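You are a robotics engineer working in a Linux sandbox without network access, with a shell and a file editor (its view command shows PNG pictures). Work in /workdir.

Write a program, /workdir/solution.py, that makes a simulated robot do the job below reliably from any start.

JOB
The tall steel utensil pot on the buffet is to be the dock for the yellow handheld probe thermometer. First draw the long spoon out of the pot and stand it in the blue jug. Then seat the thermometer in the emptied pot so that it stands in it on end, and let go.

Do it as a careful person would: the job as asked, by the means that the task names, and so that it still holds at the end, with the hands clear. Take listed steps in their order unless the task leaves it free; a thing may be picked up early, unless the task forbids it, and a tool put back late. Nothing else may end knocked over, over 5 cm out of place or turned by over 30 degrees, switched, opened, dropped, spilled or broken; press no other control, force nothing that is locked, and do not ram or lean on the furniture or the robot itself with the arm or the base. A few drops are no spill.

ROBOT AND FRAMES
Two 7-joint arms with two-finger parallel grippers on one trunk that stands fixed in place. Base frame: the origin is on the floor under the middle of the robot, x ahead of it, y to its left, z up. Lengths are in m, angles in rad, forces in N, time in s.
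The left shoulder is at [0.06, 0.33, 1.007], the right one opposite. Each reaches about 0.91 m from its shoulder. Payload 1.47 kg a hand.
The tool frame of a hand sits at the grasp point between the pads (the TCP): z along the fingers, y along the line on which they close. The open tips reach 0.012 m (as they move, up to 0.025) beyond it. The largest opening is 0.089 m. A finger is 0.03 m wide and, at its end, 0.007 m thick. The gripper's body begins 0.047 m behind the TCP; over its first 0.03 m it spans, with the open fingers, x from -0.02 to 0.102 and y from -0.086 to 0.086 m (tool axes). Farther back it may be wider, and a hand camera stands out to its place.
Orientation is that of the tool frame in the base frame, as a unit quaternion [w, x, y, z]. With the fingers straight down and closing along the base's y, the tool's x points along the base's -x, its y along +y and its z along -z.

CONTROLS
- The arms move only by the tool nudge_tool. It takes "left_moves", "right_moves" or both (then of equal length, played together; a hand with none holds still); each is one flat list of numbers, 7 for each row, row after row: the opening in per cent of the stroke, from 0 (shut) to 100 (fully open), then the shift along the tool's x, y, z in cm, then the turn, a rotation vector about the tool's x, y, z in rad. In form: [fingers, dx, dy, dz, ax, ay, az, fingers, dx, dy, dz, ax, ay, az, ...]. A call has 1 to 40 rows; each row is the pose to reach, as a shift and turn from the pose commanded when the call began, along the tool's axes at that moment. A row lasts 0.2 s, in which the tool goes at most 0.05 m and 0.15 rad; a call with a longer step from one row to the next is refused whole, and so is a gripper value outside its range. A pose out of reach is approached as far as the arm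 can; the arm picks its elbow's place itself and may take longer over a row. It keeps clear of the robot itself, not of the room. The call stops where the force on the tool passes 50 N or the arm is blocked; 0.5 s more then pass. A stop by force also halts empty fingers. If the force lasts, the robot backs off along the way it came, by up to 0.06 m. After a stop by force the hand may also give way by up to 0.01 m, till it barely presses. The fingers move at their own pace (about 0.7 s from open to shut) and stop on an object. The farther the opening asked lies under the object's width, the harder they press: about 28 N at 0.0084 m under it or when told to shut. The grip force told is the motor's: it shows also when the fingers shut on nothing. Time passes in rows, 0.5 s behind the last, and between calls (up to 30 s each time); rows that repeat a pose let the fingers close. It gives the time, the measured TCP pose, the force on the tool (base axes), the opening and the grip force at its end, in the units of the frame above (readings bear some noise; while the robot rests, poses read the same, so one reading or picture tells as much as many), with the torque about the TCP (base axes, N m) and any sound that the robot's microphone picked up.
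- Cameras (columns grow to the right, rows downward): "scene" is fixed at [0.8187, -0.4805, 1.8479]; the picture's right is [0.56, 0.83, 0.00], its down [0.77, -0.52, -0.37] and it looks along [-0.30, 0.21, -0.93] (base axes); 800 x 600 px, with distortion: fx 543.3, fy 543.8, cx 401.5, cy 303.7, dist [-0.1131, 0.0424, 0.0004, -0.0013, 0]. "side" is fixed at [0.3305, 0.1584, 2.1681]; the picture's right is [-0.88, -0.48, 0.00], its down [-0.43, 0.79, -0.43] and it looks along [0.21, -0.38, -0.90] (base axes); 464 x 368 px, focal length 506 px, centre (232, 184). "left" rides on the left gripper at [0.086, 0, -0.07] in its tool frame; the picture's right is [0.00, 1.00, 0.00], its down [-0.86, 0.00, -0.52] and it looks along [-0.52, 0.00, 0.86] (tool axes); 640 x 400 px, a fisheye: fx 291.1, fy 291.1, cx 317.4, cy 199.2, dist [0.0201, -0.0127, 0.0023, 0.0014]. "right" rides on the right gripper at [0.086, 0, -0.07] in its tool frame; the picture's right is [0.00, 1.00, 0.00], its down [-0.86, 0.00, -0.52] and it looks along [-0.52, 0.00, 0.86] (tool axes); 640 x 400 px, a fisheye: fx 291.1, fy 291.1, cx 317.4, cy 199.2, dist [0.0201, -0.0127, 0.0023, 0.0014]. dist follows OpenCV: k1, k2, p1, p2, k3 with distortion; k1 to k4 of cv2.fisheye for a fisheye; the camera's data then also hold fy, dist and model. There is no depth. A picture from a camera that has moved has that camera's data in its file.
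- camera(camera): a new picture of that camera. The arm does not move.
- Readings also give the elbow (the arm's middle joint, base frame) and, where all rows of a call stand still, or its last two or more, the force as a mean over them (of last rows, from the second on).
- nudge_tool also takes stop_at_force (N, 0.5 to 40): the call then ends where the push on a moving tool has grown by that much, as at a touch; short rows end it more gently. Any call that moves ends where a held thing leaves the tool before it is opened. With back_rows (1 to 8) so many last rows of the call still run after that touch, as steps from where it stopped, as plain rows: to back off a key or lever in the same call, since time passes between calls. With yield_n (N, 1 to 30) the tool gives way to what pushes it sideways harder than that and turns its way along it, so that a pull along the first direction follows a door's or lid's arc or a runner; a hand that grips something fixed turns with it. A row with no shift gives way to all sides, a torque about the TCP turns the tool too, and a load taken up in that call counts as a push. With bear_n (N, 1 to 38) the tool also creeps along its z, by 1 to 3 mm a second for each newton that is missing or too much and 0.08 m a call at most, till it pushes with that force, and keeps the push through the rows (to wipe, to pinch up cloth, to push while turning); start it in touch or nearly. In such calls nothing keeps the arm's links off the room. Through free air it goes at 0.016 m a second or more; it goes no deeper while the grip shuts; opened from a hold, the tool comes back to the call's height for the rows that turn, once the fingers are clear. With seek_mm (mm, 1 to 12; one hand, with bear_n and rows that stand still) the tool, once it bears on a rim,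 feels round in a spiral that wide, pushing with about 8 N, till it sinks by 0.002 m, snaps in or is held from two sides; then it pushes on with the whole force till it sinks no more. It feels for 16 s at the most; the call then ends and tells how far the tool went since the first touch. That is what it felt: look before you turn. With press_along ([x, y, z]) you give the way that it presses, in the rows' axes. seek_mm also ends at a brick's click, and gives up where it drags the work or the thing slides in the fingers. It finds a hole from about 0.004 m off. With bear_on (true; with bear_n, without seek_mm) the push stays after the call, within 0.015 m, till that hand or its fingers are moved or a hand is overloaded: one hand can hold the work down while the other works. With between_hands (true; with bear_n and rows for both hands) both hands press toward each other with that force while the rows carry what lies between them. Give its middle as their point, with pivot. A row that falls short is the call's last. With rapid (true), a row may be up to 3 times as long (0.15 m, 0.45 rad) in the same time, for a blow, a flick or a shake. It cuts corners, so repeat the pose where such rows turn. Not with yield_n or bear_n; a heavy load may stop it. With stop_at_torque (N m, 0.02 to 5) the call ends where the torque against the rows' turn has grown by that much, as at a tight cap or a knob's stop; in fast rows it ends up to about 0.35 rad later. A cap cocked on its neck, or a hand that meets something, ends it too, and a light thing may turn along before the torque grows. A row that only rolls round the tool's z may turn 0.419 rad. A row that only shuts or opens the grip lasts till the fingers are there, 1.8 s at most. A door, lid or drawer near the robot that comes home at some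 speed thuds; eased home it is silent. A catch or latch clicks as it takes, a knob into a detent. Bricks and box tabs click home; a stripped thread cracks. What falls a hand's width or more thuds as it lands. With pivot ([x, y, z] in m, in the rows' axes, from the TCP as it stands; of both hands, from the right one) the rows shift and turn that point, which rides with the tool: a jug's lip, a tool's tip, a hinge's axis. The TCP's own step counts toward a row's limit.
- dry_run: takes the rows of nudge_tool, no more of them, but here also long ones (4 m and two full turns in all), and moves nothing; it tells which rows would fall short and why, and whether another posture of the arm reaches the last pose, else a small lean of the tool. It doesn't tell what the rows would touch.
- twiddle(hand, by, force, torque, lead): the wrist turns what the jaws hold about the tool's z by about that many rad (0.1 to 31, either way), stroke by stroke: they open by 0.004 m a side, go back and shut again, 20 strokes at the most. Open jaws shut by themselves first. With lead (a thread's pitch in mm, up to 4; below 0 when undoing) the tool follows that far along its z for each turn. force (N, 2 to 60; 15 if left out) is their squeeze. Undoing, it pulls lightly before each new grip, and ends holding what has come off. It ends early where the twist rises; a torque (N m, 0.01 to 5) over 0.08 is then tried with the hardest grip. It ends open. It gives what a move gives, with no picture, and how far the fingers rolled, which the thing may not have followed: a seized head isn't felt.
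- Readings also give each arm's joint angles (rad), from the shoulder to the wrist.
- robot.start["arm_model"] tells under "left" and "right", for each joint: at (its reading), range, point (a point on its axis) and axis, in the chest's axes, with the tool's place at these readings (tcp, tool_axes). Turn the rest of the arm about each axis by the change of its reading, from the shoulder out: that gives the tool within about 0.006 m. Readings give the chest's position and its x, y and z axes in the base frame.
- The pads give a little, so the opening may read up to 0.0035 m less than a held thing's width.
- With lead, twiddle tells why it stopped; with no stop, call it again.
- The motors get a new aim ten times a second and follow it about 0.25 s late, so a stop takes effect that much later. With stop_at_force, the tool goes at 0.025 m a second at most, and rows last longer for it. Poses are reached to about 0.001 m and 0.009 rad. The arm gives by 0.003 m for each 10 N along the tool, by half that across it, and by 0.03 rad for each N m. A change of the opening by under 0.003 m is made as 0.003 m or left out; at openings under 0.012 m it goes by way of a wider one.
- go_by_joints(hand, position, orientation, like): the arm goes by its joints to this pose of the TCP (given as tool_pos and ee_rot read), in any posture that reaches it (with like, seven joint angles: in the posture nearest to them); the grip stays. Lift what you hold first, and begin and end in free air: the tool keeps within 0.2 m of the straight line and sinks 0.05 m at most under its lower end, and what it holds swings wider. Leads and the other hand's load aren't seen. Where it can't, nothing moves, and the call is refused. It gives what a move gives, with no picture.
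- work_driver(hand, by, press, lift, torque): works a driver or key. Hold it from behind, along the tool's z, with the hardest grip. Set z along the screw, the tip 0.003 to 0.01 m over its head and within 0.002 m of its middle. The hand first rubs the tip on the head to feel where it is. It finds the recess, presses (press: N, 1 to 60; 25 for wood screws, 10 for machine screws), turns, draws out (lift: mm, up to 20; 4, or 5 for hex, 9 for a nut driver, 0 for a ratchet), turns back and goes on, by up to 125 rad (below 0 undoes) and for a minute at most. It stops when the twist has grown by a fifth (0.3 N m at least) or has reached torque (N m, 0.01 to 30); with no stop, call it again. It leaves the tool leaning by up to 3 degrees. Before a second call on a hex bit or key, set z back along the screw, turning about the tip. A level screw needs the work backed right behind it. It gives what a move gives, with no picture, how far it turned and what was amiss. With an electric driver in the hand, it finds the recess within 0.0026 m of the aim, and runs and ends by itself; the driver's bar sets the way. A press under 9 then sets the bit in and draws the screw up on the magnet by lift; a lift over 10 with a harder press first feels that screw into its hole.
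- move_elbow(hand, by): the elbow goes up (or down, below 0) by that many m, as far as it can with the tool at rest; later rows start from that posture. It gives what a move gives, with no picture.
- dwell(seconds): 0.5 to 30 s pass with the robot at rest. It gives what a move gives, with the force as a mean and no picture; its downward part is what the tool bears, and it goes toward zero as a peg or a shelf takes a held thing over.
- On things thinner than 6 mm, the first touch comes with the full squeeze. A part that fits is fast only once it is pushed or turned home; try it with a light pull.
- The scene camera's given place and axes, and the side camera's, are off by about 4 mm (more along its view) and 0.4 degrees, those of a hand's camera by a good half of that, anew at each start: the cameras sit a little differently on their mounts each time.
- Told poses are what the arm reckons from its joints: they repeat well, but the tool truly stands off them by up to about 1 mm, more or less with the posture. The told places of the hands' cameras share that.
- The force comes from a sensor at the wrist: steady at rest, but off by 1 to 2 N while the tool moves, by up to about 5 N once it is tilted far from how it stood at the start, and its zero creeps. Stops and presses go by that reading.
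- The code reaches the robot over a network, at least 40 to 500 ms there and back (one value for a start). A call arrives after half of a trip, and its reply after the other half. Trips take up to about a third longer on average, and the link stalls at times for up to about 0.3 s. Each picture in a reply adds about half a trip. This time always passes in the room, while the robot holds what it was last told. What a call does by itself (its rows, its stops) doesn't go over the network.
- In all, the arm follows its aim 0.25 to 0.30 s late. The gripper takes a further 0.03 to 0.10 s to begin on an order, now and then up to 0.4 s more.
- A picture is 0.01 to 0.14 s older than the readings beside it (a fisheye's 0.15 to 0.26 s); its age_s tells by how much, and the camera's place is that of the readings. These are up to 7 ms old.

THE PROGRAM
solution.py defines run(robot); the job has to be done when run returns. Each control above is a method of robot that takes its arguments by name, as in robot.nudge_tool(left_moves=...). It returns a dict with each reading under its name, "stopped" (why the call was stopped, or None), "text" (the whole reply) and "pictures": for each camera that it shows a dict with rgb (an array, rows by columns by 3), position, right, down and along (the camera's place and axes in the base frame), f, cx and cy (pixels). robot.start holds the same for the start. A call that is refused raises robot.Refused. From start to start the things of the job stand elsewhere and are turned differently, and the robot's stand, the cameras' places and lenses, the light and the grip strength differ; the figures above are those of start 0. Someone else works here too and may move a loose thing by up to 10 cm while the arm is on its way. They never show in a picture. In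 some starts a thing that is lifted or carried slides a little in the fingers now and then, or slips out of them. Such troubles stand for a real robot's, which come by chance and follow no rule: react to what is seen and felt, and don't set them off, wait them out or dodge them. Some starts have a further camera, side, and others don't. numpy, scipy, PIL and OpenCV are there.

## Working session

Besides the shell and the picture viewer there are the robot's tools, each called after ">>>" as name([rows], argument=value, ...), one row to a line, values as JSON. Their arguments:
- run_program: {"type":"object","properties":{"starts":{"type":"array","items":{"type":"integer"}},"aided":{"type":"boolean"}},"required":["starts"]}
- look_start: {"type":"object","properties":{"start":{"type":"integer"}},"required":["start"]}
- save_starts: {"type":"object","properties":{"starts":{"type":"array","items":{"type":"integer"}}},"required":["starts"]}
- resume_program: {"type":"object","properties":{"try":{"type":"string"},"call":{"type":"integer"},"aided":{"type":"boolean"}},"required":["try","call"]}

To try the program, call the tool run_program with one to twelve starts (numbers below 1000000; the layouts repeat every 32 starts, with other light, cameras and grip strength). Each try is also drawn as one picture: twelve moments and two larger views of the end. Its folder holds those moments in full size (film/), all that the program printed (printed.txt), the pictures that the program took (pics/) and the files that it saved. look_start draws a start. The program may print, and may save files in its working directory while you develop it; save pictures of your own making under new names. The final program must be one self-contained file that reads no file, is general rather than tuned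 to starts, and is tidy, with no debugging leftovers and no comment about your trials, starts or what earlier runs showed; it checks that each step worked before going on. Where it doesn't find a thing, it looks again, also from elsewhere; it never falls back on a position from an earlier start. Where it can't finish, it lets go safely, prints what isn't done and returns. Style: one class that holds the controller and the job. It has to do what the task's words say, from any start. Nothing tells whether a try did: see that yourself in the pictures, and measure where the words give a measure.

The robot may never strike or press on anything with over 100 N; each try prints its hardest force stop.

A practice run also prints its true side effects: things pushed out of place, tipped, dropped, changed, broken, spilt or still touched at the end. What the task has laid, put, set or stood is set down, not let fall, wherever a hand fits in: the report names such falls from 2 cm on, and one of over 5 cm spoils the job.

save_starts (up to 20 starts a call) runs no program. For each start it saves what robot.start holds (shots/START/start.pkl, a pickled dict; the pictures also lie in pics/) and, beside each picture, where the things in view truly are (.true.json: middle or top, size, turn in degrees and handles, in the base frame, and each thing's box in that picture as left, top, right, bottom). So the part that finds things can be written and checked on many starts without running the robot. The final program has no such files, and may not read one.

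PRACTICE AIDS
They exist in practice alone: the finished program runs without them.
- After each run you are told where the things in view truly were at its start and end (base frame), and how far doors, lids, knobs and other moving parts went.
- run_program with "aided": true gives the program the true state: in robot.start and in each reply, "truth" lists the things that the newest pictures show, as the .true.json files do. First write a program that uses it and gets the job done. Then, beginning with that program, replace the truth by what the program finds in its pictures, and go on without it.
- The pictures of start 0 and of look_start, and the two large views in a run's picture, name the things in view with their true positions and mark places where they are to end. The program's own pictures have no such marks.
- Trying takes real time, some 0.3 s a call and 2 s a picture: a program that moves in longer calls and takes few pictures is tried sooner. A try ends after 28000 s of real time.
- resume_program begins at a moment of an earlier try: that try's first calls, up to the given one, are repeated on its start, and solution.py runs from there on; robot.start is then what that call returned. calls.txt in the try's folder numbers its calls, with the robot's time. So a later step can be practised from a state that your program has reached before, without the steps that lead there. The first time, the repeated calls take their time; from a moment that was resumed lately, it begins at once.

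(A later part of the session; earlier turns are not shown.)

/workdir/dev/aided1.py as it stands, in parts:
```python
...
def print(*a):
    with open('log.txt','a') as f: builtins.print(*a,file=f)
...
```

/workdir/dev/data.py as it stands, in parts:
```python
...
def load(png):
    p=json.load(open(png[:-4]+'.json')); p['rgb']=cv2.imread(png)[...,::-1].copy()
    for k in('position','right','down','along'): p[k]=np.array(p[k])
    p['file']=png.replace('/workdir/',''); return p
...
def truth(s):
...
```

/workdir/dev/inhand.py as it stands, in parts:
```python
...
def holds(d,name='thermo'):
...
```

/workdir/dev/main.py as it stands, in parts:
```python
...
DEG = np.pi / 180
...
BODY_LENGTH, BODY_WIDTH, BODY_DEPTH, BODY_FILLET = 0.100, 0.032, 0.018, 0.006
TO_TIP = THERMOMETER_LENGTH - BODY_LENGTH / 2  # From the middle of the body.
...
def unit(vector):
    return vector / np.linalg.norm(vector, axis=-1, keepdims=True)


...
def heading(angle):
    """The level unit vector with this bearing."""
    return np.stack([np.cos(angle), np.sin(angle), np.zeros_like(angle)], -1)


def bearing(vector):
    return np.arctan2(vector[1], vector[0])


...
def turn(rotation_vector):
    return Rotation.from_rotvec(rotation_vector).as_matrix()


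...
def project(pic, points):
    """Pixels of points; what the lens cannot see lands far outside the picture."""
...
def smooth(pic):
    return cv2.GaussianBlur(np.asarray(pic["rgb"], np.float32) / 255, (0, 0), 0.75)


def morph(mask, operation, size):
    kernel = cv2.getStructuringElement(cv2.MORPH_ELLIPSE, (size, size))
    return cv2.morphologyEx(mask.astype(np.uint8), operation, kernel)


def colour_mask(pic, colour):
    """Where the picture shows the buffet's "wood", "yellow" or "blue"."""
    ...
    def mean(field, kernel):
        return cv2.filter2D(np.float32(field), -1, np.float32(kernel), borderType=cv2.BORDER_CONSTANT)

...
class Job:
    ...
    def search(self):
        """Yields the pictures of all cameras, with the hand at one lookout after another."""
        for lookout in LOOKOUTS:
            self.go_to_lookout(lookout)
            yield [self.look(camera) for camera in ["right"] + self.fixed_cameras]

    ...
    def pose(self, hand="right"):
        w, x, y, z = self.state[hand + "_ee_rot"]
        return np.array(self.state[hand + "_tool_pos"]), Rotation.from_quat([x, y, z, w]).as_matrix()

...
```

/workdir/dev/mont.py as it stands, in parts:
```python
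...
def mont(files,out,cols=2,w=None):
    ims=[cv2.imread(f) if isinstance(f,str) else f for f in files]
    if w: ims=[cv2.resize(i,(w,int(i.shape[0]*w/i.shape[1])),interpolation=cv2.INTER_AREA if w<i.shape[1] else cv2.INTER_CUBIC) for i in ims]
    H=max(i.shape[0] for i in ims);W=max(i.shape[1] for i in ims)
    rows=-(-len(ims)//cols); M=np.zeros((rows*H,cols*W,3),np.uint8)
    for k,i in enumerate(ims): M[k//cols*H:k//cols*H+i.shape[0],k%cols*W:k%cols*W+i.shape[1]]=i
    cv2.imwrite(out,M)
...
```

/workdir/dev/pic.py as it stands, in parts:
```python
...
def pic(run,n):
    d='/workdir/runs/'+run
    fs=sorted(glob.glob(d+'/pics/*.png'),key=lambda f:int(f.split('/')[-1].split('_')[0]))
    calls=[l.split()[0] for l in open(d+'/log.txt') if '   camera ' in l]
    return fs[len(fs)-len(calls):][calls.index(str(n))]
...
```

```bash
cd /workdir; cat dev/inhand.py; cat dev/pic.py; python3 dev/inhand.py 024
```

```text
import sys,glob,json,re,ast,numpy as np
def holds(d,name='thermo'):
    js=sorted(glob.glob(d+'/pics/*_right.json'),key=lambda f:int(f.split('/')[-1].split('_')[0]))[1:]
    t=0;k=0;out=[];fin=None
    for l in open(d+'/log.txt'):
        m=re.search(r' t ([0-9.]+) ',l)
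        if m and 'gap' in l: t=float(m.group(1)); gap=[float(v) for v in re.search(r'gap (\S+ \S+)',l).group(1).split()]
        if 'camera right' in l:
            if k>=len(js): break
            f=js[k];c=json.load(open(f));k+=1
            for x in ast.literal_eval(l[l.index('['):]):
                if name in x[0]:
                    fin=x
                    C=np.array([c['right'],c['down'],c['along']]); Ct=np.array([[0,1,0],[-.857,0,-.515],[-.515,0,.857]])
                    A=C.T@Ct; p=np.array(c['position'])-A@[0.086,0,-0.07]
                    r=A.T@(np.array(x[1])-p)
                    if np.linalg.norm(r)<0.13 and gap[1]>5: out.append((f,r,np.degrees(np.arcsin(A[2,0])),x,gap))
    return out,fin
if __name__=='__main__':
  for run in sys.argv[1:]:
    for d in sorted(glob.glob('/workdir/runs/%s_start*'%run)):
        o,fin=holds(d)
        print(d.split('/')[-1],' | '.join('%s p%.0f tilt %s'%(np.round(r*1000).astype(int),pi,x[3]) for f,r,pi,x,g in o[-2:]),o[-1][4] if o else '','=>',fin[3])
import sys,glob
def pic(run,n):
    d='/workdir/runs/'+run
    fs=sorted(glob.glob(d+'/pics/*.png'),key=lambda f:int(f.split('/')[-1].split('_')[0]))
    calls=[l.split()[0] for l in open(d+'/log.txt') if '   camera ' in l]
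    return fs[len(fs)-len(calls):][calls.index(str(n))]
if __name__=='__main__':
    sys.path.insert(0,'/workdir/dev')
    from mont import mont
    fs=[pic(sys.argv[1],n) for n in sys.argv[2:]];print(fs)
    mont(fs,'/workdir/dev/a.png',2,640)
024_start0 [-69  -2  58] p70 tilt 96 | [-73  -2  59] p60 tilt 85 [0.0318, 27.4] => 84
024_start12 [-71   0  61] p70 tilt 97 | [-72   0  61] p58 tilt 85 [0.032, 26.9] => 82
024_start17 [-72  -2  48] p70 tilt 90 | [-73  -2  48] p66 tilt 85 [0.0319, 27.2] => 84
024_start18 [-46   1  39] p70 tilt 90 | [-49   1  41] p66 tilt 90 [0.018, 20.5] => 91
024_start40 [-74  -1  49] p70 tilt 90 | [-77  -2  50] p65 tilt 85 [0.0319, 27.1] => 84
024_start50 [-72  -2  50] p70 tilt 90 | [-72  -2  50] p66 tilt 86 [0.032, 27.0] => 85
```

```bash
cd /workdir; for s in 17 40 0 12; do echo == $s; grep -n -B3 "seat fit" runs/024_start$s/log.txt | grep "camera\|seat fit" | cut -c1-220; done
```

```text
== 17
113-89    camera right [('long spoon', [0.485, -0.232, 1.021], 51.0, 10), ('probe thermometer', [0.372, -0.53, 0.909], -90.0, 0)]
114:seat fit [-0.1336  0.0015  0.1516] 47.92641963479977 from [-0.1769  0.0001  0.0849] 70.44888065246946 res 2.63806210355042
123-94    camera right [('long spoon', [0.485, -0.232, 1.021], 51.0, 10), ('probe thermometer', [0.678, -0.182, 1.276], 0.0, 90)]
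124:seat fit [-0.1781  0.0017  0.0866] 70.4593161739213 from [-0.1769  0.0001  0.0849] 70.44888065246946 res 3.024249031053864
== 40
112-89    camera right [('long spoon', [0.476, -0.081, 1.02], -117.0, 11), ('probe thermometer', [0.351, -0.409, 0.909], 161.0, 0)]
113:seat fit [-0.1863  0.0016  0.0864] 73.1427121244518 from [-0.1765  0.001   0.0857] 70.23275582858481 res 0.7603841796160951
122-94    camera right [('long spoon', [0.476, -0.081, 1.02], -117.0, 11), ('probe thermometer', [0.673, -0.375, 1.274], 27.0, 92)]
123:seat fit [-0.1007 -0.0001  0.1808] 36.86497155738315 from [-0.1765  0.001   0.0857] 70.23275582858481 res 1.1173657638042487
163-129    camera right [('long spoon', [0.476, -0.081, 1.02], -117.0, 11), ('probe thermometer', [0.333, -0.385, 0.909], 145.0, 0)]
164:seat fit [-0.1868  0.0018  0.0934] 70.8422108035244 from [-0.1758  0.0008  0.0868] 69.93059188194577 res 3.5654629604086274
173-134    camera right [('long spoon', [0.476, -0.081, 1.02], -117.0, 11), ('probe thermometer', [0.67, -0.377, 1.274], -104.0, 90)]
174:seat fit [-0.1726 -0.0003  0.0916] 68.69037965617888 from [-0.1758  0.0008  0.0868] 69.93059188194577 res 0.3493721225354365
== 0
131-104    camera right [('long spoon', [0.621, -0.134, 1.02], 32.0, 12), ('probe thermometer', [0.417, -0.416, 0.909], 139.0, 0)]
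132:seat fit [-0.1778  0.      0.0937] 68.38976012894106 from [-0.1758  0.      0.0865] 69.9853881869794 res 2.6100442070916468
141-109    camera right [('long spoon', [0.621, -0.134, 1.02], 32.0, 12), ('probe thermometer', [0.762, -0.544, 1.276], 15.0, 96)]
142:seat fit [-0.1648  0.0002  0.1119] 62.6104044028028 from [-0.1758  0.      0.0865] 69.9853881869794 res 2.8150935027408877
== 12
141-114    camera right [('long spoon', [0.552, -0.084, 1.021], 45.0, 10), ('probe thermometer', [0.453, -0.407, 0.909], 61.0, 0)]
142:seat fit [-0.179   0.0033  0.0902] 70.52458190395606 from [-0.1764 -0.0011  0.0859] 70.22481489836967 res 1.4209872657744709
151-119    camera right [('long spoon', [0.552, -0.084, 1.021], 45.0, 10), ('probe thermometer', [0.764, -0.399, 1.274], 24.0, 97)]
152:seat fit [-0.1661  0.003   0.1156] 62.43658495827589 from [-0.1764 -0.0011  0.0859] 70.22481489836967 res 0.4589894620789005
```

```bash
cd /workdir; cat dev/mont.py; python3 - <<'E'
import sys
sys.path.insert(0,'dev')
from pic import pic
from mont import mont
fs=[pic('024_start17',89),pic('024_start17',94),pic('024_start40',89),pic('024_start40',94),pic('024_start40',129),pic('024_start40',134)]
print(fs)
mont(fs,'dev/a.png',2,640)
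E
```

```text
import cv2,sys,numpy as np
def mont(files,out,cols=2,w=None):
    ims=[cv2.imread(f) if isinstance(f,str) else f for f in files]
    if w: ims=[cv2.resize(i,(w,int(i.shape[0]*w/i.shape[1])),interpolation=cv2.INTER_AREA if w<i.shape[1] else cv2.INTER_CUBIC) for i in ims]
    H=max(i.shape[0] for i in ims);W=max(i.shape[1] for i in ims)
    rows=-(-len(ims)//cols); M=np.zeros((rows*H,cols*W,3),np.uint8)
    for k,i in enumerate(ims): M[k//cols*H:k//cols*H+i.shape[0],k%cols*W:k%cols*W+i.shape[1]]=i
    cv2.imwrite(out,M)
if __name__=='__main__': mont(sys.argv[4:],sys.argv[1],int(sys.argv[2]),int(sys.argv[3]) or None)
['/workdir/runs/024_start17/pics/108_right.png', '/workdir/runs/024_start17/pics/114_right.png', '/workdir/runs/024_start40/pics/107_right.png', '/workdir/runs/024_start40/pics/113_right.png', '/workdir/runs/024_start40/pics/153_right.png', '/workdir/runs/024_start40/pics/159_right.png']
```

View /workdir/dev/a.png

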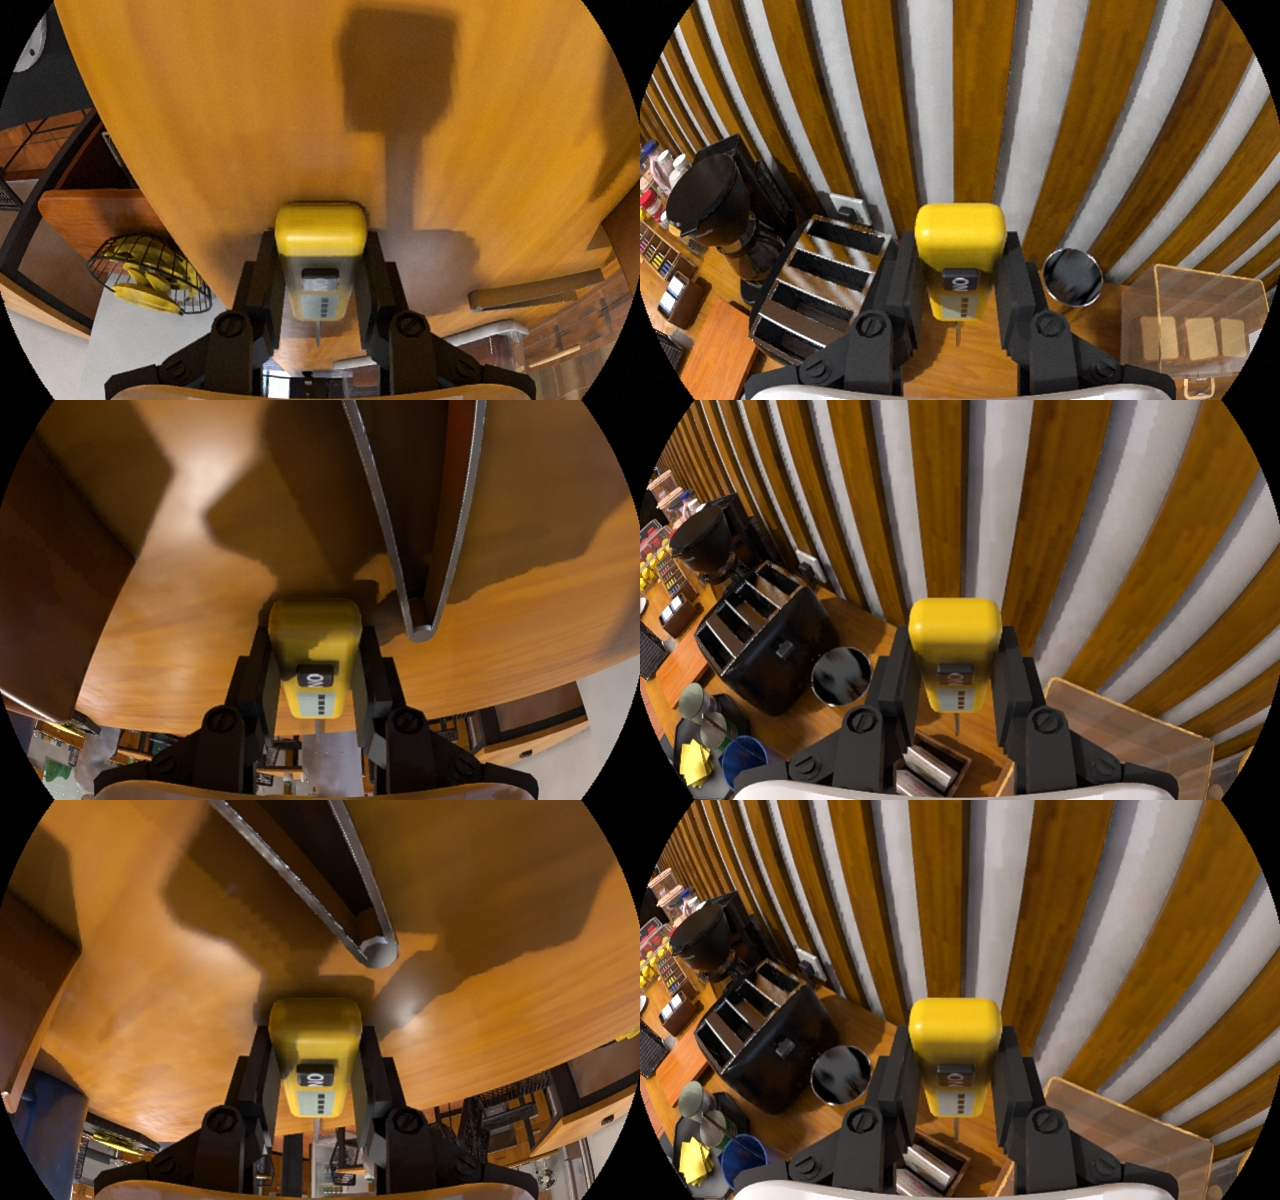

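```bash
cd /workdir/dev; cat t_fit4.py; cat data.py; ls ../runs | tr '\n' ' '
```

```text
import sys,glob,json,pickle,cv2,time,re,numpy as np
sys.path.insert(0,'/workdir/dev')
from main import *
from inhand import holds
from data import load,truth
from mont import mont
np.set_printoptions(precision=1,suppress=True,linewidth=200)
Ct=np.array([[0,1,0],[-.8562,0,-.5166],[-.5166,0,.8562]])
def toolpose(c):
    A=np.array([c['right'],c['down'],c['along']]).T@Ct
    return c['position']-A@[0.0862,0.0012,-0.0697],A
FIL=float(sys.argv[1]); SEED=int(sys.argv[2])

from scipy.optimize import least_squares
HALF=int(sys.argv[2])
def yellow_mask(pic):
    h, s, v = cv2.split(cv2.cvtColor(smooth(pic), cv2.COLOR_RGB2HSV))
    warm = (h > 26) & (h < 40) & (s > 0.6) & (v > 0.3)
    h = h - (np.median(h[warm]) if warm.any() else 32)
    return (h > 8) & (h < 35) & (s > 0.42) & (v > 0.1)
def fit(pic,pose,seat,size):
    normals=unit(np.mgrid[-3.5:4,-3.5:4,-3.5:4].reshape(3,-1).T)
    shell=np.sign(normals)*(np.array(size)/2-FIL)+FIL*normals
    def pix(seat): return project(pic,pose[0]+(seat[:3]+shell@turn([0,seat[3]-np.pi/2,0]))@pose[1].T)
    def extents(p): return (p@heading(np.arange(0,360,15)*DEG)[:,:2].T).max(0)
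    m=morph(morph(yellow_mask(pic),cv2.MORPH_CLOSE,3),cv2.MORPH_OPEN,3)
    n,lab,st,cen=cv2.connectedComponentsWithStats(m)
    e=pix(seat)
    keep=(abs(cen[:,0]-e[:,0].mean())<32)&(st[:,4]>HALF)&(cen[:,1]>e[:,1].min()); keep[0]=False
    obs=extents(np.argwhere(keep[lab])[:,::-1])
    r=least_squares(lambda s:extents(pix(s))-obs,seat,x_scale=[1,1,1,10],loss='soft_l1',f_scale=.5)
    if len(sys.argv)>3: print(sorted(st[1:,4][(abs(cen[1:,0]-e[:,0].mean())<45)&(cen[1:,1]>e[:,1].min())].tolist())[::-1][:6],end=' ')
    return r.x,-abs(r.fun).mean(),cv2.convexHull(np.float32(pix(r.x)))[:,0]
ims=[];E=[];D=[];t0=time.time()
for run in ('012','017','019','020'):
  for d in sorted(glob.glob('/workdir/runs/%s_start*'%run)):
    o,fin=holds(d);ee=[]
    L=[l for l in open(d+'/log.txt') if "< locate ['pot']" in l]
    pm=np.array([float(v) for v in re.search(r'array\(\[(.*?)\]',L[-2 if len(L)>1 else -1]).group(1).split(',')])
    for f,r,pi,x,g in (o[-2:] if len(o)<10 else o[0:9:2]+o[-3:]):
        if x[3] is None: continue
        pic=load(f.replace('.json','.png')); pose=toolpose(pic); flat=g[0]>.025
        q0=np.array([-0.016,0,0.029,70*DEG]) if flat else np.array([0.009,0,0.021,70*DEG])
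        q,sc,px=fit(pic,pose,q0,(0.1,0.032,0.018) if flat else (0.1,0.018,0.032))
        im=pic['rgb'][...,::-1].copy()
        cv2.polylines(im,[np.int32(px*16)],True,(0,0,255),1,cv2.LINE_AA,4)
        ims.append(im[90:360,255:385])
        if not flat:
            print('edgewise',1000*(q[:3]-0.06*np.array([np.sin(q[3]),0,-np.cos(q[3])])),'true',1000*r,'%.0f sc %.2f'%(q[3]/DEG,sc));continue
        tp=np.degrees(np.arcsin(pose[1][2,0]))+90-x[3]
        mid=pose[1].T@(np.array(x[1])-pose[0])+0.06*np.array([np.sin(tp*DEG),0,-np.cos(tp*DEG)])
        dd=1000*(q[:3]-mid); pe=1000*(pm-truth(int(d.split('start')[-1]))['pot']); ah=heading(bearing(pose[1][:,1])+np.pi/2)
        e=np.r_[dd@[.94,0,-.34],dd[1],dd@[.34,0,.94],q[3]/DEG-tp];E.append(np.r_[e,pe@pose[1][:,1],pe@ah,e[1]-pe@pose[1][:,1],e[2]-pe@ah,sc,pi]);ee.append(e)
        if len(sys.argv)>3: print(d[-11:],'true',1000*mid,'%.1f'%tp,'err',E[-1])
    if len(ee)==2: D.append(ee[1]-ee[0])
E=np.array(E);D=np.array(D)
print('axial,y,normal,angle, pot y, pot ahead, rel y, rel ahead')
for sel in (E[:,-1]<50,E[:,-1]>50): print(FIL,'median',np.median(E[sel],0)[:8],'std',E[sel].std(0)[:8],'min score %.2f'%np.min(E[sel,-2]))
print('diff mean',D.mean(0),'std',D.std(0),'max',abs(D).max(0),'time',(time.time()-t0)/len(E))
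mont(ims[-24:],'/workdir/dev/a.png',12)
import json,glob,os,cv2,numpy as np
np.set_printoptions(precision=3,suppress=True,linewidth=200)
def load(png):
    p=json.load(open(png[:-4]+'.json')); p['rgb']=cv2.imread(png)[...,::-1].copy()
    for k in('position','right','down','along'): p[k]=np.array(p[k])
    p['file']=png.replace('/workdir/',''); return p
def hd(d): return np.array([np.cos(np.radians(d)),np.sin(np.radians(d)),0])
def truth(s):
    T={}
    for f in glob.glob(f'/workdir/shots/{s%32}/pics/*.true.json'):
        for t in json.load(open(f))['things']: T[t['name']]=t
    sp=T['long spoon']
    pot=np.array(T['utensil pot']['top']) if 'utensil pot' in T else np.array(sp['centre'])-0.035*hd(sp['yaw'])
    jug=np.array(T['spare jug']['top']) if 'spare jug' in T else np.array(T['enamel jug']['centre'])+0.023*hd(T['enamel jug']['yaw'])
    pot[2]=1.06;jug[2]=1.05
    return dict(pot=pot,jug=jug,spoon=sp,th=T['probe thermometer'])
def shots(): return sorted(int(d.split('/')[-2]) for d in glob.glob('/workdir/shots/*/start.pkl'))
def runs(*pre): return [(int(d.split('start')[-1]),d) for p in pre for d in sorted(glob.glob(f'/workdir/runs/{p}_start*'))]
def pics(d,cam): return sorted(glob.glob(f'{d}/pics/*_{cam}.png'))
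002_start0 003_start0 004_start0 004_start3 004_start4 005_start1 005_start10 005_start11 005_start12 005_start13 005_start14 005_start15 005_start2 005_start5 005_start6 005_start7 005_start8 006_start0 006_start10 007_start1 007_start10 007_start13 007_start16 007_start17 007_start6 007_start7 007_start8 008_start8 009_start8 010_start13 010_start16 010_start6 010_start7 011_start7 012_start10 012_start13 012_start16 012_start2 012_start3 012_start4 012_start5 012_start6 013_start3 014_start3 015_start3 016_start5 017_start11 017_start12 017_start14 017_start15 017_start35 017_start38 017_start48 018_start11 019_start18 019_start19 019_start32 019_start43 019_start44 019_start46 019_start49 019_start70 020_start0 020_start17 020_start18 020_start33 020_start40 020_start47 020_start50 021_start18 022_start18 023_start18 024_start0 024_start12 024_start17 024_start18 024_start40 024_start50 
```

```bash
cd /workdir/dev; cat > heldset.py <<'E'
import sys,glob,json,pickle,cv2,time,re,numpy as np
sys.path.insert(0,'/workdir/dev')
from main import *
from inhand import holds
from data import load,truth
from mont import mont
Ct=np.array([[0,1,0],[-.8562,0,-.5166],[-.5166,0,.8562]])
def toolpose(c):
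    A=np.array([c['right'],c['down'],c['along']]).T@Ct
    return c['position']-A@[0.0862,0.0012,-0.0697],A
def build():
    S=[]
    for d in sorted(glob.glob('/workdir/runs/0*_start*')):
        if d.split('/')[-1][:3] in ('013','014','015','016','018','021','022','023','009','011'): continue
        try: o,fin=holds(d)
        except Exception as e: print(d,e); continue
        for f,r,pi,x,g in o:
            if x[3] is None or g[0]<0.012: continue
            pic=load(f.replace('.json','.png')); pose=toolpose(pic); flat=g[0]>.025
            tp=np.degrees(np.arcsin(pose[1][2,0]))+90-x[3]
            if not flat: tp=70.
            c=pose[1].T@(np.array(x[1])-pose[0])
            foot=c-0.11*np.array([np.sin(tp*DEG),0,-np.cos(tp*DEG)])
            S.append(dict(run=d.split('/')[-1],pic=pic,pose=pose,flat=flat,seat=np.r_[foot,tp*DEG],pitch=pi,x=x))
    return S
if __name__=='__main__':
    S=build(); pickle.dump(S,open('held.pkl','wb')); print(len(S))
    for k,s in enumerate(S): print(k,s['run'],s['flat'],'%.0f'%s['pitch'],np.round(s['seat']*[1000,1000,1000,1/DEG]),s['x'][2:])
E
python3 heldset.py | cut -c1-100 | awk 'NR<8 || NR%3==0'
```

```text
/workdir/runs/002_start0 [Errno 2] No such file or directory: '/workdir/runs/002_start0/log.txt'
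/workdir/runs/003_start0 [Errno 2] No such file or directory: '/workdir/runs/003_start0/log.txt'
/workdir/runs/004_start0 [Errno 2] No such file or directory: '/workdir/runs/004_start0/log.txt'
/workdir/runs/004_start3 [Errno 2] No such file or directory: '/workdir/runs/004_start3/log.txt'
/workdir/runs/004_start4 [Errno 2] No such file or directory: '/workdir/runs/004_start4/log.txt'
114
0 006_start0 True 37 [-175.   -1.   87.   69.] (-167.0, 58)
2 007_start1 True 38 [-170.   -1.  105.   65.] (-163.0, 63)
5 007_start10 True 62 [-174.   -0.   84.   71.] (-127.0, 81)
8 007_start8 True 38 [-172.   -1.   85.   70.] (-150.0, 58)
11 012_start10 True 61 [-173.   -0.   86.   70.] (-126.0, 81)
14 012_start16 True 38 [-175.   -0.   87.   70.] (-161.0, 58)
17 012_start2 True 61 [-178.   -1.   87.   70.] (-145.0, 81)
20 012_start4 True 38 [-181.    1.   89.   70.] (-151.0, 58)
23 012_start5 True 61 [-179.   -0.   92.   69.] (-163.0, 82)
26 017_start11 True 38 [-177.   -0.   87.   70.] (-145.0, 58)
29 017_start12 True 38 [-174.    0.  124.   61.] (-155.0, 67)
32 017_start14 True 64 [-179.   -0.   87.   70.] (-129.0, 84)
35 017_start35 True 38 [-175.   -1.   86.   70.] (-151.0, 58)
38 017_start38 True 63 [-174.   -1.   87.   69.] (-151.0, 84)
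41 019_start19 True 38 [-174.   -0.   85.   70.] (-144.0, 58)
44 019_start32 True 66 [-173.   -1.   86.   70.] (-175.0, 86)
47 019_start44 True 38 [-175.    1.   85.   70.] (-155.0, 58)
50 019_start46 True 66 [-174.   -1.   93.   68.] (-128.0, 88)
53 019_start70 True 38 [-181.   -1.   88.   70.] (-153.0, 58)
56 020_start0 True 66 [-182.   -0.   98.   68.] (-170.0, 88)
59 020_start18 False 38 [-147.    1.   74.   70.] (-161.0, 90)
62 020_start18 False 35 [-151.    1.   73.   70.] (-145.0, 90)
65 020_start18 False 38 [-156.    2.   71.   70.] (-161.0, 90)
68 020_start18 False 38 [-144.    2.   73.   70.] (-160.0, 90)
71 020_start18 False 35 [-143.    1.   73.   70.] (-145.0, 90)
74 020_start18 False 38 [-145.    1.   72.   70.] (-161.0, 90)
77 020_start18 False 38 [-143.    1.   73.   70.] (-161.0, 90)
80 020_start18 False 35 [-151.    1.   71.   70.] (-145.0, 90)
83 020_start18 False 38 [-156.    1.   66.   70.] (-161.0, 90)
86 020_start33 True 66 [-178.   -0.   87.   70.] (-160.0, 86)
89 020_start47 True 38 [-175.   -0.   86.   70.] (-160.0, 58)
92 020_start50 True 66 [-173.   -1.  106.   65.] (31.0, 91)
95 024_start0 True 60 [-173.   -0.  105.   65.] (-167.0, 85)
98 024_start12 True 58 [-170.    1.  110.   63.] (-154.0, 85)
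101 024_start17 True 66 [-177.   -1.   85.   71.] (-170.0, 85)
104 024_start18 False 70 [-149.    2.   77.   70.] (-40.0, 90)
107 024_start40 True 70 [-175.    0.   94.   68.] (27.0, 92)
110 024_start40 True 65 [-180.   -1.   88.   70.] (-148.0, 85)
113 024_start50 True 66 [-175.   -1.   87.   70.] (-161.0, 86)
```

```bash
cd /workdir/dev; python3 - <<'E'
import pickle,cv2,numpy as np
from mont import mont
S=pickle.load(open('held.pkl','rb'))
ims=[]
sel=[k for k,s in enumerate(S) if (s['pitch']>55 or s['pitch']<0)]
print(len(sel))
for k in sel:
    s=S[k]
    im=s['pic']['rgb'][165:375,260:380,::-1].copy()
    cv2.putText(im,'%d'%k,(2,12),0,0.45,(255,255,255),1)
    ims.append(im)
mont(ims,'a.png',13)
E
```

```text
54
```

View /workdir/dev/a.png

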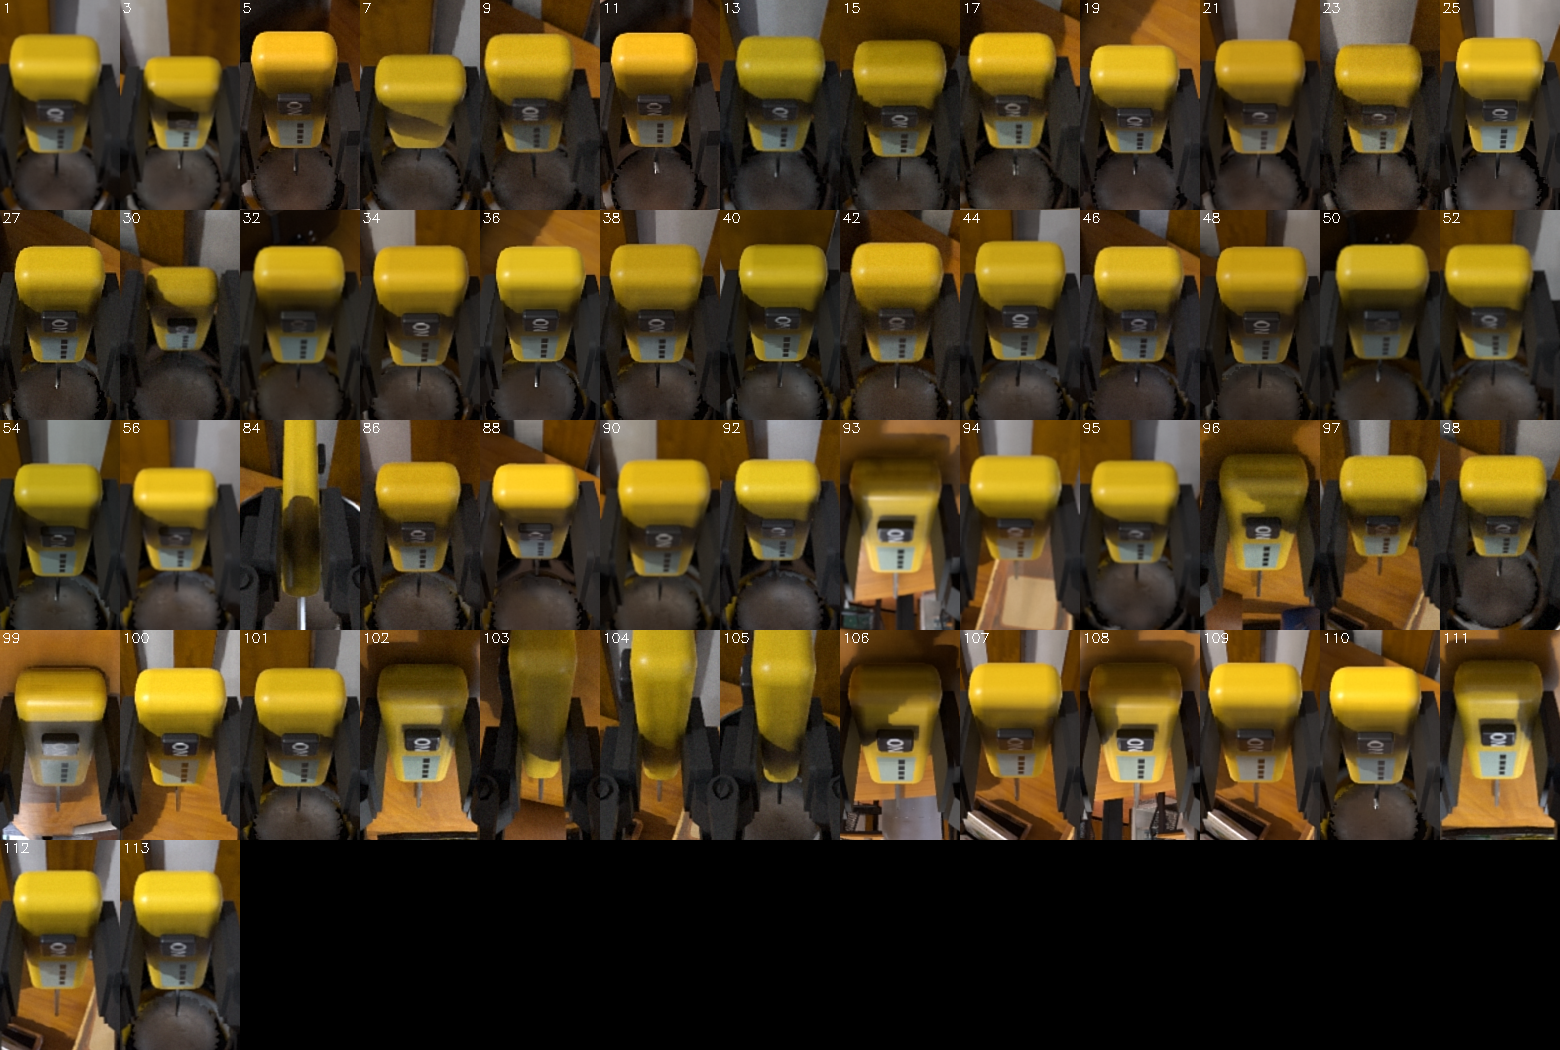

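```bash
cd /workdir/dev; python3 - <<'E'
import pickle,cv2,numpy as np
from mont import mont
from main import *
S=pickle.load(open('held.pkl','rb'))
ims=[]
for k in [94,97,100,107,109,112,104,99,0,2,29,41,47]:
    s=S[k];pic=s['pic']
    h, sa, v = cv2.split(cv2.cvtColor(smooth(pic), cv2.COLOR_RGB2HSV))
    warm = (h > 26) & (h < 40) & (sa > 0.6) & (v > 0.3)
    h = h - np.median(h[warm])
    c=np.s_[165:375,260:380]
    hh=cv2.applyColorMap(np.uint8(np.clip((h[c]+10)/40*255,0,255)),cv2.COLORMAP_JET)
    ss=cv2.applyColorMap(np.uint8(np.clip(sa[c]*255,0,255)),cv2.COLORMAP_JET)
    m=colour_mask(pic,'yellow')[c]
    ims.append(np.vstack([pic['rgb'][c][...,::-1],hh,ss,np.uint8(m[...,None]*np.ones(3)*255)]))
mont(ims,'a.png',13)
E
```

```text
(no output)
```

View /workdir/dev/a.png

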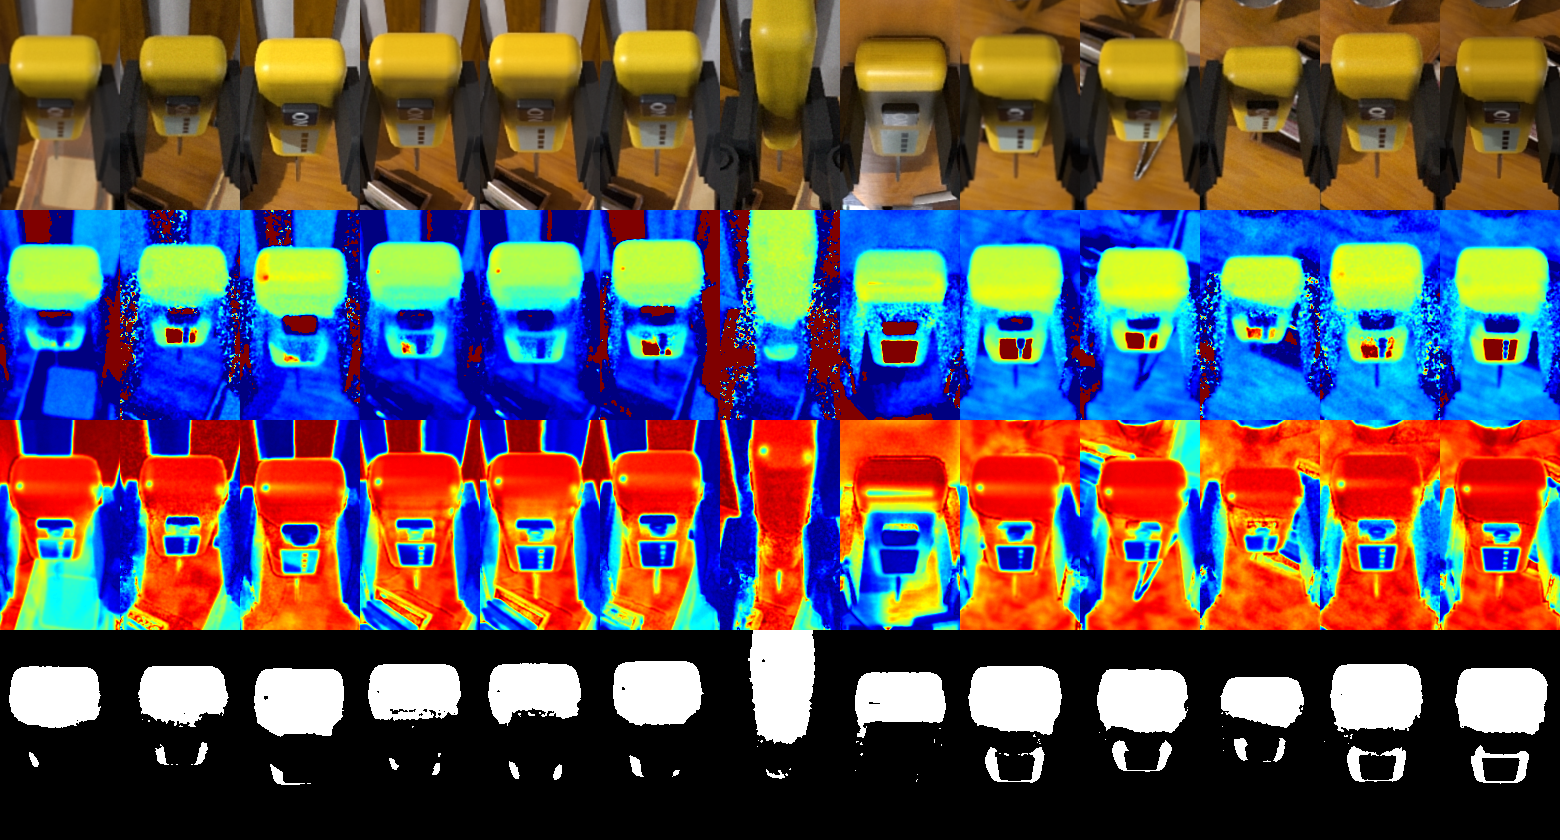

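```bash
cd /workdir/dev; cat > t_fit5.py <<'E'
import pickle,cv2,sys,re,numpy as np
from mont import mont
from main import *
from data import truth
np.set_printoptions(precision=1,suppress=True,linewidth=200)
S=pickle.load(open('held.pkl','rb'))
def mask(pic,lo,smin):
    h, s, v = cv2.split(cv2.cvtColor(smooth(pic), cv2.COLOR_RGB2HSV))
    warm = (h > 26) & (h < 40) & (s > 0.6) & (v > 0.3)
    h = h - (np.median(h[warm]) if warm.any() else 32)
    return (h > lo) & (h < 35) & (s > smin) & (v > 0.1)
def fs(pic, pose, seat, across, lo, smin, area):
    size = np.array([BODY_LENGTH, across, BODY_WIDTH + BODY_DEPTH - across])
    normals = unit(np.mgrid[-3.5:4, -3.5:4, -3.5:4].reshape(3, -1).T)
    body = np.sign(normals) * (size / 2 - BODY_FILLET) + BODY_FILLET * normals + [TO_TIP, 0, 0]
    def pixels(seat):
        return project(pic, pose[0] + (seat[:3] + body @ turn([0, seat[3] - np.pi / 2, 0])) @ pose[1].T)
    def extents(points):
        return (points @ heading(np.arange(0, 360, 15) * DEG)[:, :2].T).max(0)
    yellow = morph(morph(mask(pic,lo,smin), cv2.MORPH_CLOSE, 3), cv2.MORPH_OPEN, 3)
    _, patches, stats, centres = cv2.connectedComponentsWithStats(yellow)
    columns, rows = pixels(seat).T
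    own = (stats[:, 4] > area) & (abs(centres[:, 0] - columns.mean()) < 32) & (centres[:, 1] > rows.min())
    seen = np.argwhere(own[patches] & (yellow > 0))[:, ::-1]
    outline = extents(seen)
    fit = least_squares(lambda seat: extents(pixels(seat)) - outline, seat,
                        x_scale=[0.01, 0.01, 0.01, 0.1], loss="soft_l1", f_scale=0.5)
    return fit.x, abs(fit.fun).mean(), cv2.convexHull(np.float32(pixels(fit.x)))[:,0], own[patches]&(yellow>0)
def at(seat,l): return seat[:3]+l*np.array([np.sin(seat[3]),0,-np.cos(seat[3])])
def poterr(s):
    L=[l for l in open('../runs/'+s['run']+'/log.txt') if "< locate ['pot']" in l]
    if not L: return np.zeros(3)*np.nan
    pm=np.array([float(v) for v in re.search(r'array\(\[(.*?)\]',L[-2 if len(L)>1 else -1]).group(1).split(',')])
    e=1000*(pm-truth(int(s['run'].split('start')[-1]))['pot'])
    return e if np.linalg.norm(e)<12 else e*np.nan
if __name__=='__main__':
  wood=[94,97,100,107,109,112]; grasp=[93,96,99,102,106,108,111]
  mouth=[k for k,s in enumerate(S) if s['pitch']>55 and s['flat'] and k not in wood]
  p38=[k for k,s in enumerate(S) if 30<s['pitch']<45 and s['flat']]
  for lo,smin,area in [(8,.42,70),(6,.42,70),(5,.5,70),(4,.5,70),(4,.6,70),(5,.6,40),(3,.6,70)]:
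    for name,sel in (('mouth',mouth),('wood',wood),('p38',p38)):
        E=[]
        for k in sel:
            s=S[k]; q,res,_,_=fs(s['pic'],s['pose'],np.array([-.176,0,.086,70*DEG]),.032,lo,smin,area)
            d=1000*(at(q,.156)-at(s['seat'],.156)); pe=poterr(s); ah=heading(bearing(s['pose'][1][:,1])+np.pi/2)
            E.append([d@[.94,0,-.34],d[1],d@[.34,0,.94],(q[3]-s['seat'][3])/DEG,pe@ah,d@[.34,0,.94]-pe@ah,res])
        E=np.array(E)
        print(lo,smin,area,'%-6s'%name,'med',np.nanmedian(E,0),'std',np.nanstd(E,0),'max',np.nanmax(abs(E),0))
E
python3 t_fit5.py
```

```text
8 0.42 70 mouth  med [-1.4  1.6  1.9  0.   0.6  1.2  0.5] std [3.2 1.5 2.3 0.8 1.7 2.5 1. ] max [10.4  4.5  9.3  3.7  3.6  9.2  3.6]
8 0.42 70 wood   med [ 1.2  1.3  2.7 -1.2  2.6  2.   2. ] std [ 5.7  1.3  8.9 11.3  1.7  8.4  1.2] max [14.8  2.8 26.4 31.2  2.7 23.6  3.1]
8 0.42 70 p38    med [ 0.   1.7  2.1 -0.8  0.7  0.4  0.5] std [4.9 1.5 5.8 8.7 1.7 6.4 0.4] max [20.4  4.2 33.1 49.9  3.6 35.4  2.6]
6 0.42 70 mouth  med [0.3 1.5 0.9 0.2 0.6 0.2 0.5] std [3.  1.5 3.2 2.6 1.7 3.3 1.3] max [8.2 4.5 7.4 9.8 3.6 8.4 5.2]
6 0.42 70 wood   med [ 2.4  1.3  0.8 -1.   2.6  0.   0.5] std [2.  1.2 1.2 0.5 1.7 1.5 0.6] max [5.4 2.8 3.1 2.  2.7 2.6 2. ]
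6 0.42 70 p38    med [ 1.5  1.7  0.9 -0.9  0.7 -0.4  0.6] std [4.9 1.5 5.8 8.7 1.7 6.4 0.4] max [22.1  4.2 32.3 49.8  3.6 34.6  2.8]
5 0.5 70 mouth  med [0.3 1.6 0.7 0.2 0.6 0.  0.6] std [2.8 1.5 3.6 3.1 1.7 3.7 1.7] max [ 7.3  4.5  8.8 12.1  3.6  9.1  6.5]
5 0.5 70 wood   med [ 2.8  1.3  0.6 -0.8  2.6 -0.3  0.5] std [2.2 1.2 1.2 0.4 1.7 1.6 0.1] max [5.4 2.8 3.2 1.7 2.7 3.  0.7]
5 0.5 70 p38    med [ 1.6  1.8  0.9 -0.7  0.7 -0.5  0.7] std [4.8 1.5 5.7 8.7 1.7 6.3 0.3] max [22.7  4.3 32.  49.8  3.6 34.3  2. ]
4 0.5 70 mouth  med [ 0.8  1.5  0.3  0.2  0.6 -0.6  0.8] std [2.8 1.5 3.7 3.3 1.7 3.7 1.7] max [ 6.8  4.6  9.  11.8  3.6  9.4  6.6]
4 0.5 70 wood   med [ 3.4  1.3  0.2 -0.8  2.6 -0.7  0.5] std [2.2 1.2 1.3 0.5 1.7 1.6 0.1] max [5.7 2.9 3.1 1.7 2.7 3.2 0.6]
4 0.5 70 p38    med [ 1.9  1.9  0.7 -0.6  0.7 -0.5  0.8] std [4.9 1.5 5.7 8.7 1.7 6.3 0.5] max [23.6  4.3 31.3 49.9  3.6 33.6  2.5]
4 0.6 70 mouth  med [0.2 1.5 0.7 0.2 0.6 0.1 0.9] std [2.7 1.5 3.6 3.1 1.7 3.6 1.7] max [ 6.8  4.6  8.8 12.   3.6  9.1  6.5]
4 0.6 70 wood   med [ 2.8  1.3  0.3 -0.5  2.6 -0.3  0.5] std [2.5 1.2 1.4 0.6 1.7 1.7 0.1] max [5.2 2.7 3.5 1.7 2.7 3.1 0.6]
4 0.6 70 p38    med [ 0.9  1.8  0.7 -0.3  0.7 -0.   0.6] std [4.9 1.5 5.6 8.6 1.7 6.2 0.3] max [23.4  4.3 31.5 49.8  3.6 33.8  1.7]
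5 0.6 40 mouth  med [-0.2  1.6  0.8  0.2  0.6 -0.3  0.9] std [2.8 1.5 4.  3.6 1.7 3.9 1.8] max [ 7.3  4.5  8.8 12.   3.6  9.2  6.6]
5 0.6 40 wood   med [ 2.4  1.3  0.7 -0.6  2.6 -0.1  0.4] std [2.3 1.2 1.3 0.5 1.7 1.7 0.1] max [4.9 2.8 3.6 1.6 2.7 2.8 0.6]
5 0.6 40 p38    med [ 0.6  1.8  1.  -0.4  0.7  0.1  0.6] std [4.7 1.5 5.7 8.6 1.7 6.2 0.2] max [22.5  4.3 32.1 49.9  3.6 34.4  1. ]
3 0.6 70 mouth  med [ 0.4  1.5  0.5  0.3  0.6 -0.4  1.1] std [2.7 1.5 3.8 3.5 1.7 3.6 1.8] max [ 6.4  4.5  9.1 12.   3.6  9.2  6.6]
3 0.6 70 wood   med [ 3.   1.3  0.2 -0.3  2.6 -0.6  0.5] std [2.6 1.2 1.4 0.7 1.7 1.8 0.1] max [5.9 2.7 3.3 1.7 2.7 3.7 0.6]
3 0.6 70 p38    med [ 1.4  1.8  0.2 -0.1  0.7 -0.8  0.8] std [4.8 1.5 6.7 9.  1.7 7.2 1. ] max [23.6  4.3 31.3 50.1  3.6 33.6  4.2]
```

```bash
cd /workdir/dev; cat > t_fit6.py <<'E'
from t_fit5 import *
wood=[94,97,100,107,109,112]
p38=[k for k,s in enumerate(S) if 30<s['pitch']<45 and s['flat']]
ims=[]
for k in p38+wood+[104,59,62,65]:
    s=S[k]; q,res,px,m=fs(s['pic'],s['pose'],np.array([-.176,0,.086,70*DEG]) if s['flat'] else np.array([-.155,0,.08,70*DEG]),.032 if s['flat'] else .018,4.5,.6,50)
    d=1000*(at(q,.156)-at(s['seat'],.156))
    e=np.array([d@[.94,0,-.34],d[1],d@[.34,0,.94],(q[3]-s['seat'][3])/DEG,res])
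    if abs(e[3])>2 or res>0.9 or not s['flat'] or k in wood:
        print(k,s['run'],e)
        im=s['pic']['rgb'][...,::-1].copy(); cv2.polylines(im,[np.int32(px*16)],True,(0,0,255),1,cv2.LINE_AA,4)
        c=np.s_[105:375,260:380]
        ims.append(np.vstack([im[c],np.uint8(m[c][...,None]*np.ones(3)*255)]))
mont(ims,'a.png',13)
E
python3 t_fit6.py
```

```text
6 007_start17 [22.7  2.9 32.  49.9  1.2]
33 017_start15 [ 3.5  2.4 -2.1 -0.3  0.9]
43 019_start32 [-1.6  3.3  1.8 -0.4  1. ]
94 024_start0 [ 2.4  0.5  0.7 -0.7  0.5]
97 024_start12 [ 2.8  2.1  1.9 -0.4  0.3]
100 024_start17 [-0.9  2.7 -0.1  0.   0.6]
107 024_start40 [ 5.1 -0.4 -0.2 -1.7  0.4]
109 024_start40 [ 4.2 -0.2  0.5 -1.   0.3]
112 024_start50 [-1.2  2.1  3.6 -0.4  0.6]
104 024_start18 [-5.9  0.8  4.7  1.5  0.5]
59 020_start18 [-4.4  1.6  8.8  8.1  0.5]
62 020_start18 [-3.5  1.3 12.7 14.2  1.2]
65 020_start18 [-7.2  0.7 19.5 22.2  0.5]
```

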